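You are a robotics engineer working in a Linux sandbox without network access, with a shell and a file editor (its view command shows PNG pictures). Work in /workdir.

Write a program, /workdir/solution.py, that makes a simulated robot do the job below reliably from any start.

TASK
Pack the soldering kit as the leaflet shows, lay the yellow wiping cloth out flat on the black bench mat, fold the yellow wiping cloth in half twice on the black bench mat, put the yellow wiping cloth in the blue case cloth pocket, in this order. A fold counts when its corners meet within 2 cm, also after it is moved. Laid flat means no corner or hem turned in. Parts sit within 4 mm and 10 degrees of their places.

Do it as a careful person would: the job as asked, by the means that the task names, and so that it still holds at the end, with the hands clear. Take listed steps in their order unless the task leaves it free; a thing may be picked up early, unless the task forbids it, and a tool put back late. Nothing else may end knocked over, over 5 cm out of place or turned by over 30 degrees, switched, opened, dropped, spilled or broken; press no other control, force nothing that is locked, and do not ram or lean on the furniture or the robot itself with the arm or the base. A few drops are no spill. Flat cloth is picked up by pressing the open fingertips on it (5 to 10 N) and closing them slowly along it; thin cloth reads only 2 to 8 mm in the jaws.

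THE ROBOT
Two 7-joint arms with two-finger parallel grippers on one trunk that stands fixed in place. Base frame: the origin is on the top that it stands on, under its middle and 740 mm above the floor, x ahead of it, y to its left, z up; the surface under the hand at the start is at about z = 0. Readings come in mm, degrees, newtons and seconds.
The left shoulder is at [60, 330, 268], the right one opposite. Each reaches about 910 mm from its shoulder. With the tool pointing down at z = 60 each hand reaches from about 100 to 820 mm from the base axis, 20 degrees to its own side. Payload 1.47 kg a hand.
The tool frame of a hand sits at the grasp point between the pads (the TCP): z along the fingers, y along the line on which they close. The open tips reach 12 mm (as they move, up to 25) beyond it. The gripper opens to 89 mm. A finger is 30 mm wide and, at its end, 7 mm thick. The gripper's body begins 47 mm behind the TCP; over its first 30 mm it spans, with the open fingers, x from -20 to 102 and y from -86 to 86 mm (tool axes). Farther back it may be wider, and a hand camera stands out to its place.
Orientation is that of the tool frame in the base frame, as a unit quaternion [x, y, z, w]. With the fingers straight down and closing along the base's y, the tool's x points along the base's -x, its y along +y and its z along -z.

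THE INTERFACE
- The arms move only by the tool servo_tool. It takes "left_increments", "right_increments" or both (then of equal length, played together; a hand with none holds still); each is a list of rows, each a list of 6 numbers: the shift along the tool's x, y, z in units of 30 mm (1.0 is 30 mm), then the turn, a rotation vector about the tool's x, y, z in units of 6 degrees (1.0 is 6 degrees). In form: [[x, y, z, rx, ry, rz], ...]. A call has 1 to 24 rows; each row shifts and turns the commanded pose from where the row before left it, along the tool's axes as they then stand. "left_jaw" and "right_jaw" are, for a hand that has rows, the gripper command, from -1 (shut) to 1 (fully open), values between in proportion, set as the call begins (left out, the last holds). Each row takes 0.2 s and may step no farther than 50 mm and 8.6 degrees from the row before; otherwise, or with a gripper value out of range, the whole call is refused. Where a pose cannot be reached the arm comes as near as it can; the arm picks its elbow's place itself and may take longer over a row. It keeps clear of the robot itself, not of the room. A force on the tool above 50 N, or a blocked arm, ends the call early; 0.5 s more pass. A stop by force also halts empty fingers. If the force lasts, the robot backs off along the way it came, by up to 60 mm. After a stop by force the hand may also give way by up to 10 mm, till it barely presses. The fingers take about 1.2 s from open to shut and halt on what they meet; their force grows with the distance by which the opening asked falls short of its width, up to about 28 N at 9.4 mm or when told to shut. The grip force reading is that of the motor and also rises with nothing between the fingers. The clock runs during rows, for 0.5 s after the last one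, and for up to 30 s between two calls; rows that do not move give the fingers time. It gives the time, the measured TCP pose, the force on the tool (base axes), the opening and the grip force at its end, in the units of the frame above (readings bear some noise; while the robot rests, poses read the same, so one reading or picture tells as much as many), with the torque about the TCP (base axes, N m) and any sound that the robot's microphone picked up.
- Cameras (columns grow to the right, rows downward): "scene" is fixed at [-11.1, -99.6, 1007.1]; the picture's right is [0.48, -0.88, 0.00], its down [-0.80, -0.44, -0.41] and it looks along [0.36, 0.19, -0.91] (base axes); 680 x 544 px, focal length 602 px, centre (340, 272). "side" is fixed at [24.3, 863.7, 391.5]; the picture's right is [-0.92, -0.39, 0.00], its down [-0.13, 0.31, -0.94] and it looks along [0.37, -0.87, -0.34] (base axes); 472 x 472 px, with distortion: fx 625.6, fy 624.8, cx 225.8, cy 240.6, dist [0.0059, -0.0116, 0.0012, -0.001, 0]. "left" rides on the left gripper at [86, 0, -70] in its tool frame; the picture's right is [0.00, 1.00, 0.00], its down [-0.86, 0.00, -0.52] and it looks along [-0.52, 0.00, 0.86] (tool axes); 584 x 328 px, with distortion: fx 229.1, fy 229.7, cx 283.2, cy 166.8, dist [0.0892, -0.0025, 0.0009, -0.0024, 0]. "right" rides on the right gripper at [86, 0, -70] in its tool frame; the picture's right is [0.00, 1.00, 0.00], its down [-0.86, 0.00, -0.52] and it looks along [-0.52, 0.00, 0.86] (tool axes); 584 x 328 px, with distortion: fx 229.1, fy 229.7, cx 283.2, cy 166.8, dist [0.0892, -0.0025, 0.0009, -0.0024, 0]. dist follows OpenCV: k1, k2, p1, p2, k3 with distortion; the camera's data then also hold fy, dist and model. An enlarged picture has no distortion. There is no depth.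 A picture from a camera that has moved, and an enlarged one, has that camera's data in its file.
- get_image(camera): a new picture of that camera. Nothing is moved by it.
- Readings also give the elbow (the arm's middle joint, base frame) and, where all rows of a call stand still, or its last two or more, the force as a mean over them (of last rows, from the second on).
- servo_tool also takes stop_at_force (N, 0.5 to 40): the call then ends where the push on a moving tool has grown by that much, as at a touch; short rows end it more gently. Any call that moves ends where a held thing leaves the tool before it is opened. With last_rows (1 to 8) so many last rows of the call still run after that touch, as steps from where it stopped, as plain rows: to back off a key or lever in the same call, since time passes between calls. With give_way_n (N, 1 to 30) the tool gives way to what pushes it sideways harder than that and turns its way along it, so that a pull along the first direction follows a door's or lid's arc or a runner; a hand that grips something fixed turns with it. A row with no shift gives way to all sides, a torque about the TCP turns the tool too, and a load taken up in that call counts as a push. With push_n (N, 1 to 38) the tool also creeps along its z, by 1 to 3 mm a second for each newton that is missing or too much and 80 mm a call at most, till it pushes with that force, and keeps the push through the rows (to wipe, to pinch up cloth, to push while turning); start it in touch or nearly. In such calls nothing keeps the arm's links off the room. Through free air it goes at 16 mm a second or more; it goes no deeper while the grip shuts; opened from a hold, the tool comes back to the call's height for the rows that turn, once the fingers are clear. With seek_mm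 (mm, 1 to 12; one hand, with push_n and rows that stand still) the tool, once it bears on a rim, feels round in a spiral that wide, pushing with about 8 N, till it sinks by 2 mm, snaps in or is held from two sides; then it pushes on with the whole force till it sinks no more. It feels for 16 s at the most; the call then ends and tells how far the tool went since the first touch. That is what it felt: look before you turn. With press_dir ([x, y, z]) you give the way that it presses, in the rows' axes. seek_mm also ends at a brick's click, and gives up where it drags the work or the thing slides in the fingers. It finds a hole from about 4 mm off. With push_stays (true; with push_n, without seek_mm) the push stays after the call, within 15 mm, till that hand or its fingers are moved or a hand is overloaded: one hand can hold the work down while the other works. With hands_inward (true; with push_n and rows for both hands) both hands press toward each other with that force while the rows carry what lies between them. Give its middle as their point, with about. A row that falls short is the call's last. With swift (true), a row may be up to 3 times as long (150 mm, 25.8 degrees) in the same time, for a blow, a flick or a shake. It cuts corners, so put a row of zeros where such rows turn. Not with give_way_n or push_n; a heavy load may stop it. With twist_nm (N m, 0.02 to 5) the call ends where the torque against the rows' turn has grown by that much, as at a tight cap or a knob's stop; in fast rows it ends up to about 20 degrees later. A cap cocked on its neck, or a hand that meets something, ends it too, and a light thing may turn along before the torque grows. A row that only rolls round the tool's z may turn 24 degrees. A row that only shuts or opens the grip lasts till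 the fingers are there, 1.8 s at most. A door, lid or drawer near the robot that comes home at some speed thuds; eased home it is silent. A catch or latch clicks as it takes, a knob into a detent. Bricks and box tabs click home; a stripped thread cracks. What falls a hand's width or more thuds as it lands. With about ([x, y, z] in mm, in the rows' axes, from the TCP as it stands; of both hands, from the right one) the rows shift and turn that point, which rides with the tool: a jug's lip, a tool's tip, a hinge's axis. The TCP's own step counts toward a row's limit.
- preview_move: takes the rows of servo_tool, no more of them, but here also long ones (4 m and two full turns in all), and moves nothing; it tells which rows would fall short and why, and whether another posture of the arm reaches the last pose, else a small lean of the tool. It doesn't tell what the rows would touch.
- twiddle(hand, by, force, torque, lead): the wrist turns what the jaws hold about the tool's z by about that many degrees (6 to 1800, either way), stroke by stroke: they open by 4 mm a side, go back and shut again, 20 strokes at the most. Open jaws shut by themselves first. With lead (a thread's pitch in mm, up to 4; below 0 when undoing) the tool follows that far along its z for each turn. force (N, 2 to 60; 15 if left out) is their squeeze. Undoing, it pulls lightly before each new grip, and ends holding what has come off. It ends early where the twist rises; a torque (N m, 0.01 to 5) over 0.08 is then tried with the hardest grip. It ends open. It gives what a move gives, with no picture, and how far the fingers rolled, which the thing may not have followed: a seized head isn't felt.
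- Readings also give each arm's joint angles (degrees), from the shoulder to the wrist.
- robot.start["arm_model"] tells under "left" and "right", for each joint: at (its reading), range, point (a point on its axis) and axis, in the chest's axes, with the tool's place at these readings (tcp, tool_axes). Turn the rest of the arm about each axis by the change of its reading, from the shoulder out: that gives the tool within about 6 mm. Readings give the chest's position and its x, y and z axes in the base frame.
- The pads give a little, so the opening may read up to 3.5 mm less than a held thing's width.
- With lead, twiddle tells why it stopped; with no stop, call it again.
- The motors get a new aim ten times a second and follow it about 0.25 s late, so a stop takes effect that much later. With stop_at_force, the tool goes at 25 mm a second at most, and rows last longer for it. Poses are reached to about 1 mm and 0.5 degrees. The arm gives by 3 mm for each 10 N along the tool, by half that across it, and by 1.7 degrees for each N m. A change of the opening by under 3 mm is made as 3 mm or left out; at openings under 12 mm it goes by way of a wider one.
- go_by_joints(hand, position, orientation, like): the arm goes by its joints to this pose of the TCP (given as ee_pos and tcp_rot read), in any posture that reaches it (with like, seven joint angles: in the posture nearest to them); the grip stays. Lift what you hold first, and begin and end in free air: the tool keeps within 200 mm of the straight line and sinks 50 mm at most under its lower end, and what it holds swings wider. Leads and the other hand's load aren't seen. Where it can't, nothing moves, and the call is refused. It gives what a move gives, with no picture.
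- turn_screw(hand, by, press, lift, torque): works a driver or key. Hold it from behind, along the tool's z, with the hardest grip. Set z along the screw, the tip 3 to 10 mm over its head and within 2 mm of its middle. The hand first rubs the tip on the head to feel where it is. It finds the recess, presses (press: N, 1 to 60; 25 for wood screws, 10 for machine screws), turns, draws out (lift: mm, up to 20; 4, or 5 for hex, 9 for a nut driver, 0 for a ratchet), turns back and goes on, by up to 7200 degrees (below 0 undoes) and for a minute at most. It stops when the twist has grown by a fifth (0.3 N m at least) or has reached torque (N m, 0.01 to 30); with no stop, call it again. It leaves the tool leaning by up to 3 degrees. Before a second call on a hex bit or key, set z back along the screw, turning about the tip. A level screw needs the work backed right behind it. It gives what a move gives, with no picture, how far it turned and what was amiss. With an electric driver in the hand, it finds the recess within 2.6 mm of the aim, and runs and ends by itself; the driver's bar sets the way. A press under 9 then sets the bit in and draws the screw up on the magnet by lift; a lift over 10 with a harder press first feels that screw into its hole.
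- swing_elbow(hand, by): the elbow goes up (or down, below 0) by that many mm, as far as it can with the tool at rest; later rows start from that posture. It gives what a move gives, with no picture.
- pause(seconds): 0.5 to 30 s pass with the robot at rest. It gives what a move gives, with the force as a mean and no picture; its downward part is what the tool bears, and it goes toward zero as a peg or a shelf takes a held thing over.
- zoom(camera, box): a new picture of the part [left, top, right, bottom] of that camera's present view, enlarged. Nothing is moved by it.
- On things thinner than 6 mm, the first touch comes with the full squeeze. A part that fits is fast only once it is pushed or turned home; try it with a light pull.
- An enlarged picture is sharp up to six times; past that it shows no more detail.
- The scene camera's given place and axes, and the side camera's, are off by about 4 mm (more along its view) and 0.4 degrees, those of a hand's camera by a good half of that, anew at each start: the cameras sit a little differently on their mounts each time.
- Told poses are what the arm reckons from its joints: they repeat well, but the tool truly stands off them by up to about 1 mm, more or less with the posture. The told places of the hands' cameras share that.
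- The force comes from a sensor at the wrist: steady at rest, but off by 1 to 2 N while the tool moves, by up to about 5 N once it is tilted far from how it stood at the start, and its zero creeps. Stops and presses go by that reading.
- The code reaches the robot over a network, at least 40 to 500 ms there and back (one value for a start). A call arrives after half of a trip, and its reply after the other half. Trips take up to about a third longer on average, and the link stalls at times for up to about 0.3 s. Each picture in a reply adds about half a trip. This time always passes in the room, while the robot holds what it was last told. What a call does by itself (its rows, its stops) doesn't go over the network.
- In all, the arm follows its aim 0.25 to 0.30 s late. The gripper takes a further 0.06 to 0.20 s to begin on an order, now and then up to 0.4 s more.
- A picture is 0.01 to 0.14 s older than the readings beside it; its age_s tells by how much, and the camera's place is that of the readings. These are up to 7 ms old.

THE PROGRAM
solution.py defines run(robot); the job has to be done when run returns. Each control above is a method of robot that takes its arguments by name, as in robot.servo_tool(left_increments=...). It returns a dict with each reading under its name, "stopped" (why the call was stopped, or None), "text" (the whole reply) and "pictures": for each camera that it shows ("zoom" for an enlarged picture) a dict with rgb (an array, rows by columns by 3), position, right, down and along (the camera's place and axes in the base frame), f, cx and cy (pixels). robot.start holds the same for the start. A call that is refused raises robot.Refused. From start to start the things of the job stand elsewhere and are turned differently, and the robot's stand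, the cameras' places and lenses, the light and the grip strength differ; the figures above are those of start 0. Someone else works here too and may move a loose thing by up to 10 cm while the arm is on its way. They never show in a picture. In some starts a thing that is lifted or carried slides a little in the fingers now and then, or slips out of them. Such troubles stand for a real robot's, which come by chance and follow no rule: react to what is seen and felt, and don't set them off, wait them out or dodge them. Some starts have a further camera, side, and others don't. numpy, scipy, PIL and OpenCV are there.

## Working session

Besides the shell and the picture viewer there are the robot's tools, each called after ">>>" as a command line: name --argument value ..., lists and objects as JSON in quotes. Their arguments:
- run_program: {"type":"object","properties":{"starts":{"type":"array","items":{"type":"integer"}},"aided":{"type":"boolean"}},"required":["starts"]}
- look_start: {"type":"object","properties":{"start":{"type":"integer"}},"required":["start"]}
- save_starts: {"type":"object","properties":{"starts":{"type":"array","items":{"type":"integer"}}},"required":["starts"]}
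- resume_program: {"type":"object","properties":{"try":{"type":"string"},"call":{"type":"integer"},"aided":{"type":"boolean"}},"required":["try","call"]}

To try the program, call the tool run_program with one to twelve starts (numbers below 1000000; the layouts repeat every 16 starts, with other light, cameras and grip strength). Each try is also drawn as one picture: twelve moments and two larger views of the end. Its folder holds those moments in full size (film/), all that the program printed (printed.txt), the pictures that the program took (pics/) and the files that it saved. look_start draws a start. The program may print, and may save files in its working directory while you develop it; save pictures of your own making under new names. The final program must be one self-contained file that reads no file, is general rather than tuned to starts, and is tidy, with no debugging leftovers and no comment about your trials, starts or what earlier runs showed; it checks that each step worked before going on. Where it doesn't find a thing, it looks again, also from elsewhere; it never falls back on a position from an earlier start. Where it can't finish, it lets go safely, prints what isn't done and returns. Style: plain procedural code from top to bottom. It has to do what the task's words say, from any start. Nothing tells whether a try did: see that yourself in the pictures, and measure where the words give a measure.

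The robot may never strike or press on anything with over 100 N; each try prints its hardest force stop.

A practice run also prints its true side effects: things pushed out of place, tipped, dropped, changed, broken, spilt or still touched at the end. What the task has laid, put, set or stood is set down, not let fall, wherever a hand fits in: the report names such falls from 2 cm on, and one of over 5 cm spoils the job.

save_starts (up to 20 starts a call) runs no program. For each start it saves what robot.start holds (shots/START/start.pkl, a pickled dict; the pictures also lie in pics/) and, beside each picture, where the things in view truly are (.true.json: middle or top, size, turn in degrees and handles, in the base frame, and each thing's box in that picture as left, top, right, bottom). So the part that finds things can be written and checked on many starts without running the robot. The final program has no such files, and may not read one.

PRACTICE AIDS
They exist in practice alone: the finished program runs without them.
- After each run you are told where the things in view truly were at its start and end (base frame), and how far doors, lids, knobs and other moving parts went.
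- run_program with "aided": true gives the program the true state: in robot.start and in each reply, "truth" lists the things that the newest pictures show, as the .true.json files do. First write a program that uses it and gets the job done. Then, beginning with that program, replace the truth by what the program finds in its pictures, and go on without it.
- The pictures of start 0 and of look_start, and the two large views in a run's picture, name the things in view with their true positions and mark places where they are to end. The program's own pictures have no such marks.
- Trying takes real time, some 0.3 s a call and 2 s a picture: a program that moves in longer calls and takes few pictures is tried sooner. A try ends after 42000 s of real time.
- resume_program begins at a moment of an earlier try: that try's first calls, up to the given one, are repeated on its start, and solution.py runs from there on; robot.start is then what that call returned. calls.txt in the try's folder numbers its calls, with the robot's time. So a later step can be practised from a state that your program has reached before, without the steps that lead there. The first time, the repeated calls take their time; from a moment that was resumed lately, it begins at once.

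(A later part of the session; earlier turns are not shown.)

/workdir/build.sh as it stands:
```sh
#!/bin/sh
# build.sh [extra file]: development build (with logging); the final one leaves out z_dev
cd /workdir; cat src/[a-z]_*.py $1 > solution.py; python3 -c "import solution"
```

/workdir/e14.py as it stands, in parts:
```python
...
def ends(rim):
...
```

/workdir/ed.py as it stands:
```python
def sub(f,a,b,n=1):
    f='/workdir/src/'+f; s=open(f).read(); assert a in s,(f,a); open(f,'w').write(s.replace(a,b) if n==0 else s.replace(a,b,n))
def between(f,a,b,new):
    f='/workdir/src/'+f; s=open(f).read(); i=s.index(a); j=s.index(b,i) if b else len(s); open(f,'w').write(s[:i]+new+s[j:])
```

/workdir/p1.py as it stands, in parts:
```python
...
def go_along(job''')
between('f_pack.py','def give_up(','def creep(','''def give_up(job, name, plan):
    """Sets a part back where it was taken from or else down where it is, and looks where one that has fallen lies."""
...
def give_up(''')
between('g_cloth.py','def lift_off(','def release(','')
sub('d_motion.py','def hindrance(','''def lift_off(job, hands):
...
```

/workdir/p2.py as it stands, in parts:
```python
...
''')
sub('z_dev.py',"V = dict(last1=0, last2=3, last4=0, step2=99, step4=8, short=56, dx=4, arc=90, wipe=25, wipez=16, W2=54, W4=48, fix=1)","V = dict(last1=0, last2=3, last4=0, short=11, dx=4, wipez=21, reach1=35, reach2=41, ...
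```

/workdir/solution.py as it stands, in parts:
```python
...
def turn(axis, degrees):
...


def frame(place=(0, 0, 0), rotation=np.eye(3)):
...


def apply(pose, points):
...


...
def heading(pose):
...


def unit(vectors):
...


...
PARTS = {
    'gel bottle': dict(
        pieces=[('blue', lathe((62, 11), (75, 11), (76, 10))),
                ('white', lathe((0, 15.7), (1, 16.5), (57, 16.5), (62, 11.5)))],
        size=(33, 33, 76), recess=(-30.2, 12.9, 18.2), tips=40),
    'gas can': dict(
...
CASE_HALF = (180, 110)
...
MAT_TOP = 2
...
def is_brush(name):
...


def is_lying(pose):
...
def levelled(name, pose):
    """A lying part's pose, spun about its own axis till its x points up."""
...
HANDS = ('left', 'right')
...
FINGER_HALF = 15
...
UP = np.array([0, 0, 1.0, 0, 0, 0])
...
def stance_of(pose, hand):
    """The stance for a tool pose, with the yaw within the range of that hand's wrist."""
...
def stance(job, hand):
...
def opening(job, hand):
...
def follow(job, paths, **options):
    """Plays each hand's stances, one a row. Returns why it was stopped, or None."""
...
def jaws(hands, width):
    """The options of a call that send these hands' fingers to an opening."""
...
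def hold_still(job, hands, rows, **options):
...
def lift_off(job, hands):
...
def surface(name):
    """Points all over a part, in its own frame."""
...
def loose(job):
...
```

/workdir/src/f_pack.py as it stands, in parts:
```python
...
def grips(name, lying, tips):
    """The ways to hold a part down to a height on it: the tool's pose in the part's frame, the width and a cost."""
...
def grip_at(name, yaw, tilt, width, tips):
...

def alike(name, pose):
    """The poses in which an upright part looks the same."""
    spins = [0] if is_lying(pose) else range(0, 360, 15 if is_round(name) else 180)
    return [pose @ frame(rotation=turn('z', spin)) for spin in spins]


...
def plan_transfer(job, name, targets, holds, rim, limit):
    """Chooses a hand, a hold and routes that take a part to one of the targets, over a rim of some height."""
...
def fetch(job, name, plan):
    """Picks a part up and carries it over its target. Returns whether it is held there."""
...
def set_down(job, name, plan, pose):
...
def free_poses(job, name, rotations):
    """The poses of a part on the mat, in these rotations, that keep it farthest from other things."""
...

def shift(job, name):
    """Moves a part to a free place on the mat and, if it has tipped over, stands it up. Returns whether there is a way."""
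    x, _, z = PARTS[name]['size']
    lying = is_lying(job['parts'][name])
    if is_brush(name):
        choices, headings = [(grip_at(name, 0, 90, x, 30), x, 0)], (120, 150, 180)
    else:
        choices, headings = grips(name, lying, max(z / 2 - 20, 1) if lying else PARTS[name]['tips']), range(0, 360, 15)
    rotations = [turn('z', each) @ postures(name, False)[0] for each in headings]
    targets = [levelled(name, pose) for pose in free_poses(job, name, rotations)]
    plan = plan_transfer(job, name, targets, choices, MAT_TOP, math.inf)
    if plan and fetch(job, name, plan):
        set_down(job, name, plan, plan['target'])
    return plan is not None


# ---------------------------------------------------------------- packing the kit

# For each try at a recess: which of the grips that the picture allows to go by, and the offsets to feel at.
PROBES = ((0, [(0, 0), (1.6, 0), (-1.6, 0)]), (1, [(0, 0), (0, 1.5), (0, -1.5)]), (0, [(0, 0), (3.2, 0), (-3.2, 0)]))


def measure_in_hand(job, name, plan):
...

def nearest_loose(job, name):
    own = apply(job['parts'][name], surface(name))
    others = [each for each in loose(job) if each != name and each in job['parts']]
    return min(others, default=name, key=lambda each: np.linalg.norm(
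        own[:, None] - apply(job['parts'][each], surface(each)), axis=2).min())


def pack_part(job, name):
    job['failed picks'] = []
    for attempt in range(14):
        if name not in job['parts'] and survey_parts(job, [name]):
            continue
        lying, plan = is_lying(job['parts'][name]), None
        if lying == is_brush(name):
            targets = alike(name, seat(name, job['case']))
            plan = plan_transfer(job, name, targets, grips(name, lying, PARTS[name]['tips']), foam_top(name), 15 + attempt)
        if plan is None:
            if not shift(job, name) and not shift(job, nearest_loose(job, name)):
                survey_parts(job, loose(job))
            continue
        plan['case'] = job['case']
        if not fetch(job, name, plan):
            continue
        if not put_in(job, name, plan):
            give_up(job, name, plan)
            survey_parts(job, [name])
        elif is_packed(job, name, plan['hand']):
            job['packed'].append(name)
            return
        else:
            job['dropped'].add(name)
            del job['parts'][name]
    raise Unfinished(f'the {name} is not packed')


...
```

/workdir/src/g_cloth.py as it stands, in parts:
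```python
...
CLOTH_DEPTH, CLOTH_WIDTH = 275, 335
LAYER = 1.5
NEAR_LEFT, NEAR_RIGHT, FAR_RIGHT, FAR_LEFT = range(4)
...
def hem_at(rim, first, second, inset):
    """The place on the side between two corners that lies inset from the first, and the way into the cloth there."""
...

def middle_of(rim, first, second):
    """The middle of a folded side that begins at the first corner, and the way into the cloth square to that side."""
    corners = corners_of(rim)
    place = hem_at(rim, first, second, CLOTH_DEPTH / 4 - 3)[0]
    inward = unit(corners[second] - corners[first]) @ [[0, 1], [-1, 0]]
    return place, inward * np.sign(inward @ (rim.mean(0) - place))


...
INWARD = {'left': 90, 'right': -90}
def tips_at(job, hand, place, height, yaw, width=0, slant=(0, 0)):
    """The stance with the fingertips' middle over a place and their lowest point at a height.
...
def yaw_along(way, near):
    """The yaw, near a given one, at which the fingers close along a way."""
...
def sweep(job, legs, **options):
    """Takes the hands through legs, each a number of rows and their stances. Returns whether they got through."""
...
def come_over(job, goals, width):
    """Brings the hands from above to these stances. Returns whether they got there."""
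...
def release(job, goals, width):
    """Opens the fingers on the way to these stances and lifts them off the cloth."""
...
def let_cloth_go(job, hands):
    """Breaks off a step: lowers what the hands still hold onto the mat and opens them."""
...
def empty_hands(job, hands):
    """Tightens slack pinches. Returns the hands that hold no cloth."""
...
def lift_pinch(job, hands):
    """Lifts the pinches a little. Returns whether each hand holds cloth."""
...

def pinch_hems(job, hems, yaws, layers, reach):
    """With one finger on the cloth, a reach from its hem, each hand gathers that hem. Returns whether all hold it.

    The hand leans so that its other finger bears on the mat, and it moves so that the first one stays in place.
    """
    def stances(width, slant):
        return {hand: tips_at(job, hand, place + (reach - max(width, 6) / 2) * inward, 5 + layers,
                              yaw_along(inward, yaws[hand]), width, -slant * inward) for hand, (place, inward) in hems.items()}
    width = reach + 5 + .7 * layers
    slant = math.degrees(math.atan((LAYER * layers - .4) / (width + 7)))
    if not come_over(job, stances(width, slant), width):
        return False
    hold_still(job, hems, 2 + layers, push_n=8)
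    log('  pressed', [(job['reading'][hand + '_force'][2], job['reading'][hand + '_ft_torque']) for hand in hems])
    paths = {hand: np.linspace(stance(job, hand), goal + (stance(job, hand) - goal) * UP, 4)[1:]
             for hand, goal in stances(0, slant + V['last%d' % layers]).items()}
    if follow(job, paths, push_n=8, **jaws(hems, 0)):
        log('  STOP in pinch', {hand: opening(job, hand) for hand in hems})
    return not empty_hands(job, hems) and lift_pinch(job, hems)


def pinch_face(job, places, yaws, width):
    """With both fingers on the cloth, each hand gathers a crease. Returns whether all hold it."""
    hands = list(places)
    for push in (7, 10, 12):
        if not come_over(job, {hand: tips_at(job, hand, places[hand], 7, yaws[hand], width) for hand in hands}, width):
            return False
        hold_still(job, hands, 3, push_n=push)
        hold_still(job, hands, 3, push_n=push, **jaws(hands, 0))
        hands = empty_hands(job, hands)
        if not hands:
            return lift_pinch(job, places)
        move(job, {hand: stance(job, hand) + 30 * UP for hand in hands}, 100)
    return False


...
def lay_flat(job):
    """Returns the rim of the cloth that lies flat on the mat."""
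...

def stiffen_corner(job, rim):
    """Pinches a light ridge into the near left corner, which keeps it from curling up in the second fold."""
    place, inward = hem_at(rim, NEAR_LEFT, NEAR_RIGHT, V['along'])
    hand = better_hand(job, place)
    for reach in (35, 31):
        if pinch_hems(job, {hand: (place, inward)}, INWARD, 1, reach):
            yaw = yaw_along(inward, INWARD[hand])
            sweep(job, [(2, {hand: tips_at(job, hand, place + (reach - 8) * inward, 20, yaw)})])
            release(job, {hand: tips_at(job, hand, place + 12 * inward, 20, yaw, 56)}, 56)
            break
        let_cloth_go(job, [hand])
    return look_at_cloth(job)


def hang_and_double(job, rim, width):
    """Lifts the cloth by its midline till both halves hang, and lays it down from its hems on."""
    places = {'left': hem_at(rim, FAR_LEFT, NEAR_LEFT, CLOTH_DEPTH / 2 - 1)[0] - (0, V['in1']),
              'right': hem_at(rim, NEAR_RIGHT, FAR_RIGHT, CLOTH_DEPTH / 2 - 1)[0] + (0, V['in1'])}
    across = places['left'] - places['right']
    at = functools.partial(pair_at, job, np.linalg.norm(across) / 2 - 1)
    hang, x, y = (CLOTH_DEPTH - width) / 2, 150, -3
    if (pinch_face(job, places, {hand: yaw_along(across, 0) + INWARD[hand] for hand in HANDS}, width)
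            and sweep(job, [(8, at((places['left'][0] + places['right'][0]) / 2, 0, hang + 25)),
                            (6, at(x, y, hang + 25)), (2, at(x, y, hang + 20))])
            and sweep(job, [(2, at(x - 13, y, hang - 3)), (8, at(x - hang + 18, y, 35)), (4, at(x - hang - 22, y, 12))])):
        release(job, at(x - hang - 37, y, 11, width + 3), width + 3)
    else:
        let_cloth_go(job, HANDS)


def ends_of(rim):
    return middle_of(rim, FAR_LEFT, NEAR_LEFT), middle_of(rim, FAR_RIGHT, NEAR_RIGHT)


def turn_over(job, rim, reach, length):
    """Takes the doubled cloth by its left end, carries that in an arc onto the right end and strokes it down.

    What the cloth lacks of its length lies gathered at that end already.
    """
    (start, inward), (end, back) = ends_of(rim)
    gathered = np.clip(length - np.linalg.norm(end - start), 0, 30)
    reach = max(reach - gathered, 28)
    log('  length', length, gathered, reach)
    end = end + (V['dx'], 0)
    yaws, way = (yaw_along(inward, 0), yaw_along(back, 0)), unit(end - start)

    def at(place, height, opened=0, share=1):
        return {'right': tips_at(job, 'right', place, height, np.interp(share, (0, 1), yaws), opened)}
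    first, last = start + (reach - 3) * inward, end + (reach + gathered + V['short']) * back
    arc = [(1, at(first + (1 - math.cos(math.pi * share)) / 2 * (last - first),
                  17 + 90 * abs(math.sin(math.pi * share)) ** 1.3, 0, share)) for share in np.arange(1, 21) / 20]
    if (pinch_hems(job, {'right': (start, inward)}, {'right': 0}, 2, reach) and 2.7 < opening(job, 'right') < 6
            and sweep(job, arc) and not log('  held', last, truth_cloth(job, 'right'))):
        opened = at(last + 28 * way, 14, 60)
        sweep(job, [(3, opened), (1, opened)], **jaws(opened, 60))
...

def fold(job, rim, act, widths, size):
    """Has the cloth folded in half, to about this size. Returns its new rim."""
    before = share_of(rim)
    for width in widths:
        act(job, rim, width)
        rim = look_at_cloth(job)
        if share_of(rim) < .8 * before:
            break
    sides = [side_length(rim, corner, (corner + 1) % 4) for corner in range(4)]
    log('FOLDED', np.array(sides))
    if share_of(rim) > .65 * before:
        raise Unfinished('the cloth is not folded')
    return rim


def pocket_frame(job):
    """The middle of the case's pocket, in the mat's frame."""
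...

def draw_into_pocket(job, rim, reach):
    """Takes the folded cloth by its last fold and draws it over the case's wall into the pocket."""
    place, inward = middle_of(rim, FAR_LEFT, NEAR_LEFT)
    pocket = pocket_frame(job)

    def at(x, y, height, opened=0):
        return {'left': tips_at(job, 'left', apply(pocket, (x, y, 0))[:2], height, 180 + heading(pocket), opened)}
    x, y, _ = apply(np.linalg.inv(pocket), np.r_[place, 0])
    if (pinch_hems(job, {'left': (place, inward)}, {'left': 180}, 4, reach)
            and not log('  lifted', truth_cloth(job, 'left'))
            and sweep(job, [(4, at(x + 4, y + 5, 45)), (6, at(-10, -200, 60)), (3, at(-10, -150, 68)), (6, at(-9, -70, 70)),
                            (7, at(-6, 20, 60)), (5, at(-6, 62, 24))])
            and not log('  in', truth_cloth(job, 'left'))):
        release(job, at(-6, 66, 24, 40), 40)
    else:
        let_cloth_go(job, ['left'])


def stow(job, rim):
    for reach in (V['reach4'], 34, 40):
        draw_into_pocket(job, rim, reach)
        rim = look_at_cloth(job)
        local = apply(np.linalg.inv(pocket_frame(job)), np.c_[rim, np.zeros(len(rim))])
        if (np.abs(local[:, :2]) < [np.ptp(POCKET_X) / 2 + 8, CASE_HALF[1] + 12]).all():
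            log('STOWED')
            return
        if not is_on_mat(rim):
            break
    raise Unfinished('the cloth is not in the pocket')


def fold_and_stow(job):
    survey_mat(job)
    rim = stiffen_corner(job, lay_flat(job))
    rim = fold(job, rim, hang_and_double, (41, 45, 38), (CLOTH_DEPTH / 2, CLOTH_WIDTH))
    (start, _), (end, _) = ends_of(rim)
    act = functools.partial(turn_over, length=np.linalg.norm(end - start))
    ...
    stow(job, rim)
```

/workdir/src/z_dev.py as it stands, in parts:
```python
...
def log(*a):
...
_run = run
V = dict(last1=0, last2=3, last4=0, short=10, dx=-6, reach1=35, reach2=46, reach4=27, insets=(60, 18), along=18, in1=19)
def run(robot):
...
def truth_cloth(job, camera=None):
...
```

```bash
cd /workdir && python3 - <<'E'
from ed import *
between('f_pack.py','def shift(job, name):','# ---------------------------------------------------------------- packing the kit','''def shift(job, name):
    """Moves a part to a free place on the mat. Returns whether there is a way.

    One that has tipped over is stood up there, or else laid down so that the hand has room for that.
    """
    lying, ways = is_lying(job['parts'][name]), []
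    if not is_brush(name):
        tips = max(PARTS[name]['size'][2] / 2 - 20, 1) if lying else PARTS[name]['tips']
        ways.append((grips(name, lying, tips), [turn('z', each) for each in range(0, 360, 15)]))
    if lying:
        ways.append((top_grips(name), [turn('ZY', (each, 90)) for each in (120, 150, 180)]))
    for choices, rotations in ways:
        targets = [levelled(name, pose) for pose in free_poses(job, name, rotations)]
        plan = plan_transfer(job, name, targets, choices, MAT_TOP, math.inf)
        if plan:
            if fetch(job, name, plan):
                set_down(job, name, plan, plan['target'])
            return True
    return False


''')
sub('f_pack.py','def alike(name, pose):','''def top_grips(name):
    """The ways to hold a lying part from straight above, across it or by its ends."""
    _, y, z = PARTS[name]['size']
    middle = frame((0, 0, min(z / 2, 45)))
    return [(middle @ frame(rotation=turn('x', spin + skew)) @ grip_at(name, 0, 90, width, -FINGER_HALF), width, abs(skew) / 2)
            for spin, width in ((0, y), (180, y), (90, z), (270, z)) for skew in (0, 15, -15) if width < 80]


def alike(name, pose):''')
between('f_pack.py','def nearest_loose(job, name):','def pack_part','''def neighbours(job, name):
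    """The loose parts that are close enough to a part to be in the hand's way, the nearest first."""
    own = KDTree(apply(job['parts'][name], surface(name)))
    gaps = {each: own.query(apply(job['parts'][each], surface(each)))[0].min()
            for each in loose(job) if each != name and each in job['parts']}
    return [each for each in sorted(gaps, key=gaps.get) if gaps[each] < 80]


''')
sub('f_pack.py',"if not shift(job, name) and not shift(job, nearest_loose(job, name)):","if not any(shift(job, each) for each in (name, *neighbours(job, name))):")

g='g_cloth.py'
sub(g,'LAYER = 1.5','LAYER = 1.1')
between(g,'def pinch_hems(','def pinch_face','''def pinch_hems(job, hems, yaws, layers, reach):
    """With one finger on the cloth, a reach from its hem, each hand gathers that hem. Returns whether all hold it.

    The hand moves so that this finger stays in place, and leans so that the other one bears on the mat.
    On more than one layer that takes a growing lean, and so the fingers close in steps.
    """
    def stances(width, span):
        slant = math.degrees(math.atan(LAYER * layers / (span + 7)))
        return {hand: tips_at(job, hand, place + (reach - max(width, 6) / 2) * inward, 5 + layers,
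                              yaw_along(inward, yaws[hand]), width, -slant * inward) for hand, (place, inward) in hems.items()}
    width = reach + 5 + .7 * layers
    if not come_over(job, stances(width, width), width):
        return False
    hold_still(job, hems, 2 + layers, push_n=8)
    steps = [(each, each - 4, 1) for each in np.linspace(width, 12, 6)[1:]] + [(0, 8, 2)] if layers > 1 else [(0, width, 3)]
    if layers == 2 and not V['step2']:
        steps = [(0, 16, 3)]
    for width, span, rows in steps:
        paths = {hand: np.linspace(stance(job, hand), goal + (stance(job, hand) - goal) * UP, rows + 1)[1:]
                 for hand, goal in stances(width, span).items()}
        if follow(job, paths, push_n=8, **jaws(hems, width)):
            log('  STOP in pinch', width, {hand: opening(job, hand) for hand in hems})
    return not empty_hands(job, hems) and lift_pinch(job, hems)


''')
between(g,'def stiffen_corner(','def fold(','''def hang_and_double(job, rim, width):
    """Lifts the cloth by its midline till both halves hang, and lays it down from its hems on."""
    places = {'left': hem_at(rim, NEAR_LEFT, FAR_LEFT, CLOTH_DEPTH / 2 - V['mid'])[0] - (0, 21),
              'right': hem_at(rim, NEAR_RIGHT, FAR_RIGHT, CLOTH_DEPTH / 2 - V['mid'])[0] + (0, 25)}
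    across = places['left'] - places['right']
    at = functools.partial(pair_at, job, np.linalg.norm(across) / 2 - 1)
    hang, x, y, end = (CLOTH_DEPTH - width) / 2, -32, -10, -10 + V['dy']
    if (pinch_face(job, places, {hand: yaw_along(across, 0) + INWARD[hand] for hand in HANDS}, width)
            and sweep(job, [(8, at((places['left'][0] + places['right'][0]) / 2, 0, hang + 25)),
                            (4, at(x, y, hang + 25)), (2, at(x, y, hang + 20))])
            and sweep(job, [(2, at(x + 13, y, hang - 3)), (8, at(x + hang - 18, end, 35)), (4, at(x + hang + 22, end, 12))])):
        release(job, at(x + hang + 37, end, 11, width + 3), width + 3)
    else:
        let_cloth_go(job, HANDS)


def ends_of(rim, along=CLOTH_DEPTH / 4 - 3):
    return middle_of(rim, NEAR_RIGHT, FAR_RIGHT, along), middle_of(rim, NEAR_LEFT, FAR_LEFT, along)


def turn_over(job, rim, grip, length):
    """Takes the doubled cloth by its right end, carries that in an arc onto the left end and strokes it down.

    What the cloth lacks of its length lies gathered at that end already.
    """
    along, reach = grip
    (start, inward), (end, back) = ends_of(rim, along)
    gathered = np.clip(length - np.linalg.norm(end - start), 0, 30)
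    reach = max(reach - gathered, 28)
    log('  length', length, gathered, reach)
    end = end + (V['dx'], 0)
    yaws, way = (yaw_along(inward, 0), yaw_along(back, 0)), unit(end - start)

    def at(place, height, opened=0, share=1):
        return {'right': tips_at(job, 'right', place, height, np.interp(share, (0, 1), yaws), opened)}
    first, last = start + (reach - 3) * inward, end + (reach + gathered + V['short']) * back
    arc = [(1, at(first + (1 - math.cos(math.pi * share)) / 2 * (last - first),
                  17 + 90 * abs(math.sin(math.pi * share)) ** 1.3, 0, share)) for share in np.arange(1, 21) / 20]
    if (pinch_hems(job, {'right': (start, inward)}, {'right': 0}, 2, reach) and not log('  up', truth_cloth(job, 'right'))
            and 2.7 < opening(job, 'right') < V['jam']
            and sweep(job, arc) and not log('  held', last, truth_cloth(job, 'right'))):
        opened = at(last + 27 * way, 14, 58)
        sweep(job, [(3, opened), (1, opened)], **jaws(opened, 58))
        wall = apply(np.linalg.inv(job['mat']) @ job['case'], (0, -CASE_HALF[1], 0))[1]
        sweep(job, [(6, at(last + min(reach + gathered + 8, wall - last[1] - 47) * way, 16, 58))])
        lift_off(job, ['right'])
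    else:
        let_cloth_go(job, ['right'])


''')
sub(g,'def middle_of(rim, first, second):\n    """The middle of a folded side that begins at the first corner,','def middle_of(rim, first, second, along):\n    """The place along a folded side that begins at the first corner,')
sub(g,"hem_at(rim, first, second, CLOTH_DEPTH / 4 - 3)[0]","hem_at(rim, first, second, along)[0]")
between(g,'def draw_into_pocket(','def stow(','''def draw_into_pocket(job, rim, reach):
    """Takes the folded cloth by its four hems and draws it over the case's wall into the pocket."""
    place, inward = middle_of(rim, NEAR_LEFT, FAR_LEFT, V['along4'])
    pocket = pocket_frame(job)

    def at(x, y, height, opened=0):
        return {'left': tips_at(job, 'left', apply(pocket, (x, y, 0))[:2], height, 180 + heading(pocket), opened)}
    x, y, _ = apply(np.linalg.inv(pocket), np.r_[place + (reach - 3) * inward, 0])
    lane, end, aside = V['along4'] - 62, 74 - reach, 68 - V['along4']
    if (pinch_hems(job, {'left': (place, inward)}, {'left': 180}, 4, reach)
            and not log('  lifted', truth_cloth(job, 'left'))
            and sweep(job, [(3, at(x + 5, y, 60)), (6, at(lane + 4 + aside, -175, 85)), (6, at(lane + 4 + 1.5 * aside, -100, 85)),
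                            (8, at(lane + .3 * aside, end - 15, 80)), (2, at(lane, end + 5, 65)), (5, at(lane, end, 24))])
            and not log('  in', truth_cloth(job, 'left'))):
        release(job, at(lane, end + 8, 24, 44), 44)
    else:
        let_cloth_go(job, ['left'])


''')
sub(g,"for reach in (V['reach4'], 34, 40):","for reach in (V['reach4'], 48, 40):")
between(g,"    rim = stiffen_corner(job, lay_flat(job))",None,'''    rim = fold(job, lay_flat(job), hang_and_double, (41, 45, 38))
    (start, _), (end, _) = ends_of(rim)
    act = functools.partial(turn_over, length=np.linalg.norm(end - start))
    stow(job, fold(job, rim, act, ((66, V['reach2']), (48, 42), (84, 46), (60, 38))))
''')
sub(g,"def fold(job, rim, act, widths, size):\n    \"\"\"Has the cloth folded in half, to about this size. Returns its new rim.\"\"\"","def fold(job, rim, act, grips):\n    \"\"\"Has the cloth folded in half, with one of these grips. Returns its new rim.\"\"\"")
sub(g,"    for width in widths:\n        act(job, rim, width)","    for grip in grips:\n        act(job, rim, grip)")
between('z_dev.py',"V = dict(","def run","V = dict(short=0, dx=0, dy=0, mid=2, reach1=35, reach2=46, step2=1, jam=6, reach4=44, along4=62, insets=(60, 18))\n")
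E
cat > /tmp/e.py <<'E'
VARIANTS = [dict(reach2=a, step2=b, along4=c, reach4=d, dy=e, mid=f, jam=11) for a, b, c, d, e, f in [
    (38, 1, 62, 44, 0, 2), (46, 1, 45, 44, 0, 4), (42, 1, 62, 52, 10, 2), (38, 0, 45, 52, -10, 4),
    (46, 0, 62, 38, 0, 2), (42, 0, 80, 44, 0, 4), (38, 1, 80, 44, 10, 4), (46, 1, 62, 52, -10, 2),
    (42, 1, 45, 38, 0, 4), (38, 0, 62, 44, 0, 2), (52, 1, 62, 44, 0, 4), (52, 1, 45, 52, 0, 2)]]
E
./build.sh /tmp/e.py && python3 mock.py 14 2>&1 | tail -3; tail -12 /tmp/mock/x_start14/log.txt | cut -c1-160; python3 - <<'E'
import sys; sys.path.insert(0,'/workdir')
import solution as s, numpy as np
print(np.abs(s.top_grips('red brush')[0][0]-s.grip_at('red brush',0,90,22,30)).max(), np.abs(s.turn('ZY',(120,90))-s.turn('z',120)@s.turn('y',90)).max())
p=s.levelled('solder reel',s.frame((400,100,25),s.turn('ZY',(30,90))))
for g,w,c in s.top_grips('solder reel')[::3]: print(s.stance_of(p@g,'left'),w)
E
```

```text
Not done: the cloth is not in the pocket
14 ok, sim 564
[  24 518.3 #530]   held [ 38.3 138.6] T [[-112, -140, 16], [-135, -324, 1], [137, -354, 1], [148, -125, 3]] 0.64
[  24 529.0 #535]   rewinding right [47.5, -19.4, -11.0, 120.8, -3.7, 78.3, -142.1]
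[  24 529.0 #540] cloth [[-103, -130], [-130, -319], [139, -350], [103, -140]] 0.488 T [[-112, -140, 16], [-135, -324, 1], [137, -354, 1], [148, -125, 3]] 0.64
[  24 529.0 #540] FOLDED [170.8 126.3 181.2 144. ]
[  24 545.8 #554]   shut 1 [(3.0, 0.1)]
[  24 546.7 #555]   pinched 0 [(3.0, 0.1)]
[  24 546.7 #556]   lifted T [[-112, -140, 16], [-135, -324, 1], [137, -354, 1], [148, -125, 3]] 0.64
[  24 553.7 #559]   in T [[-112, -140, 16], [-135, -324, 1], [137, -354, 1], [148, -125, 3]] 0.64
[  24 564.3 #565]   rewinding right [47.5, -19.4, -11.0, 120.8, -3.7, 78.3, -142.1]
[  24 564.3 #570] cloth [[-103, -130], [-130, -319], [139, -350], [103, -140]] 0.488 T [[-112, -140, 16], [-135, -324, 1], [137, -354, 1], [148, -125, 3]] 0.64
[  24 564.3 #570] NOT DONE the cloth is not in the pocket
[  24 564.3 #570]   rewinding right [47.5, -19.4, -11.0, 120.8, -3.7, 78.3, -142.1]
0.0 1.6653345369377348e-16
[418.2 110.5  39.1 210.   -0.    0. ] 47
[418.2 110.5  39.1  30.   -0.    0. ] 47
[418.2 110.5  39.7 -60.   -0.    0. ] 42
[418.2 110.5  39.7 120.   -0.   -0. ] 42
```

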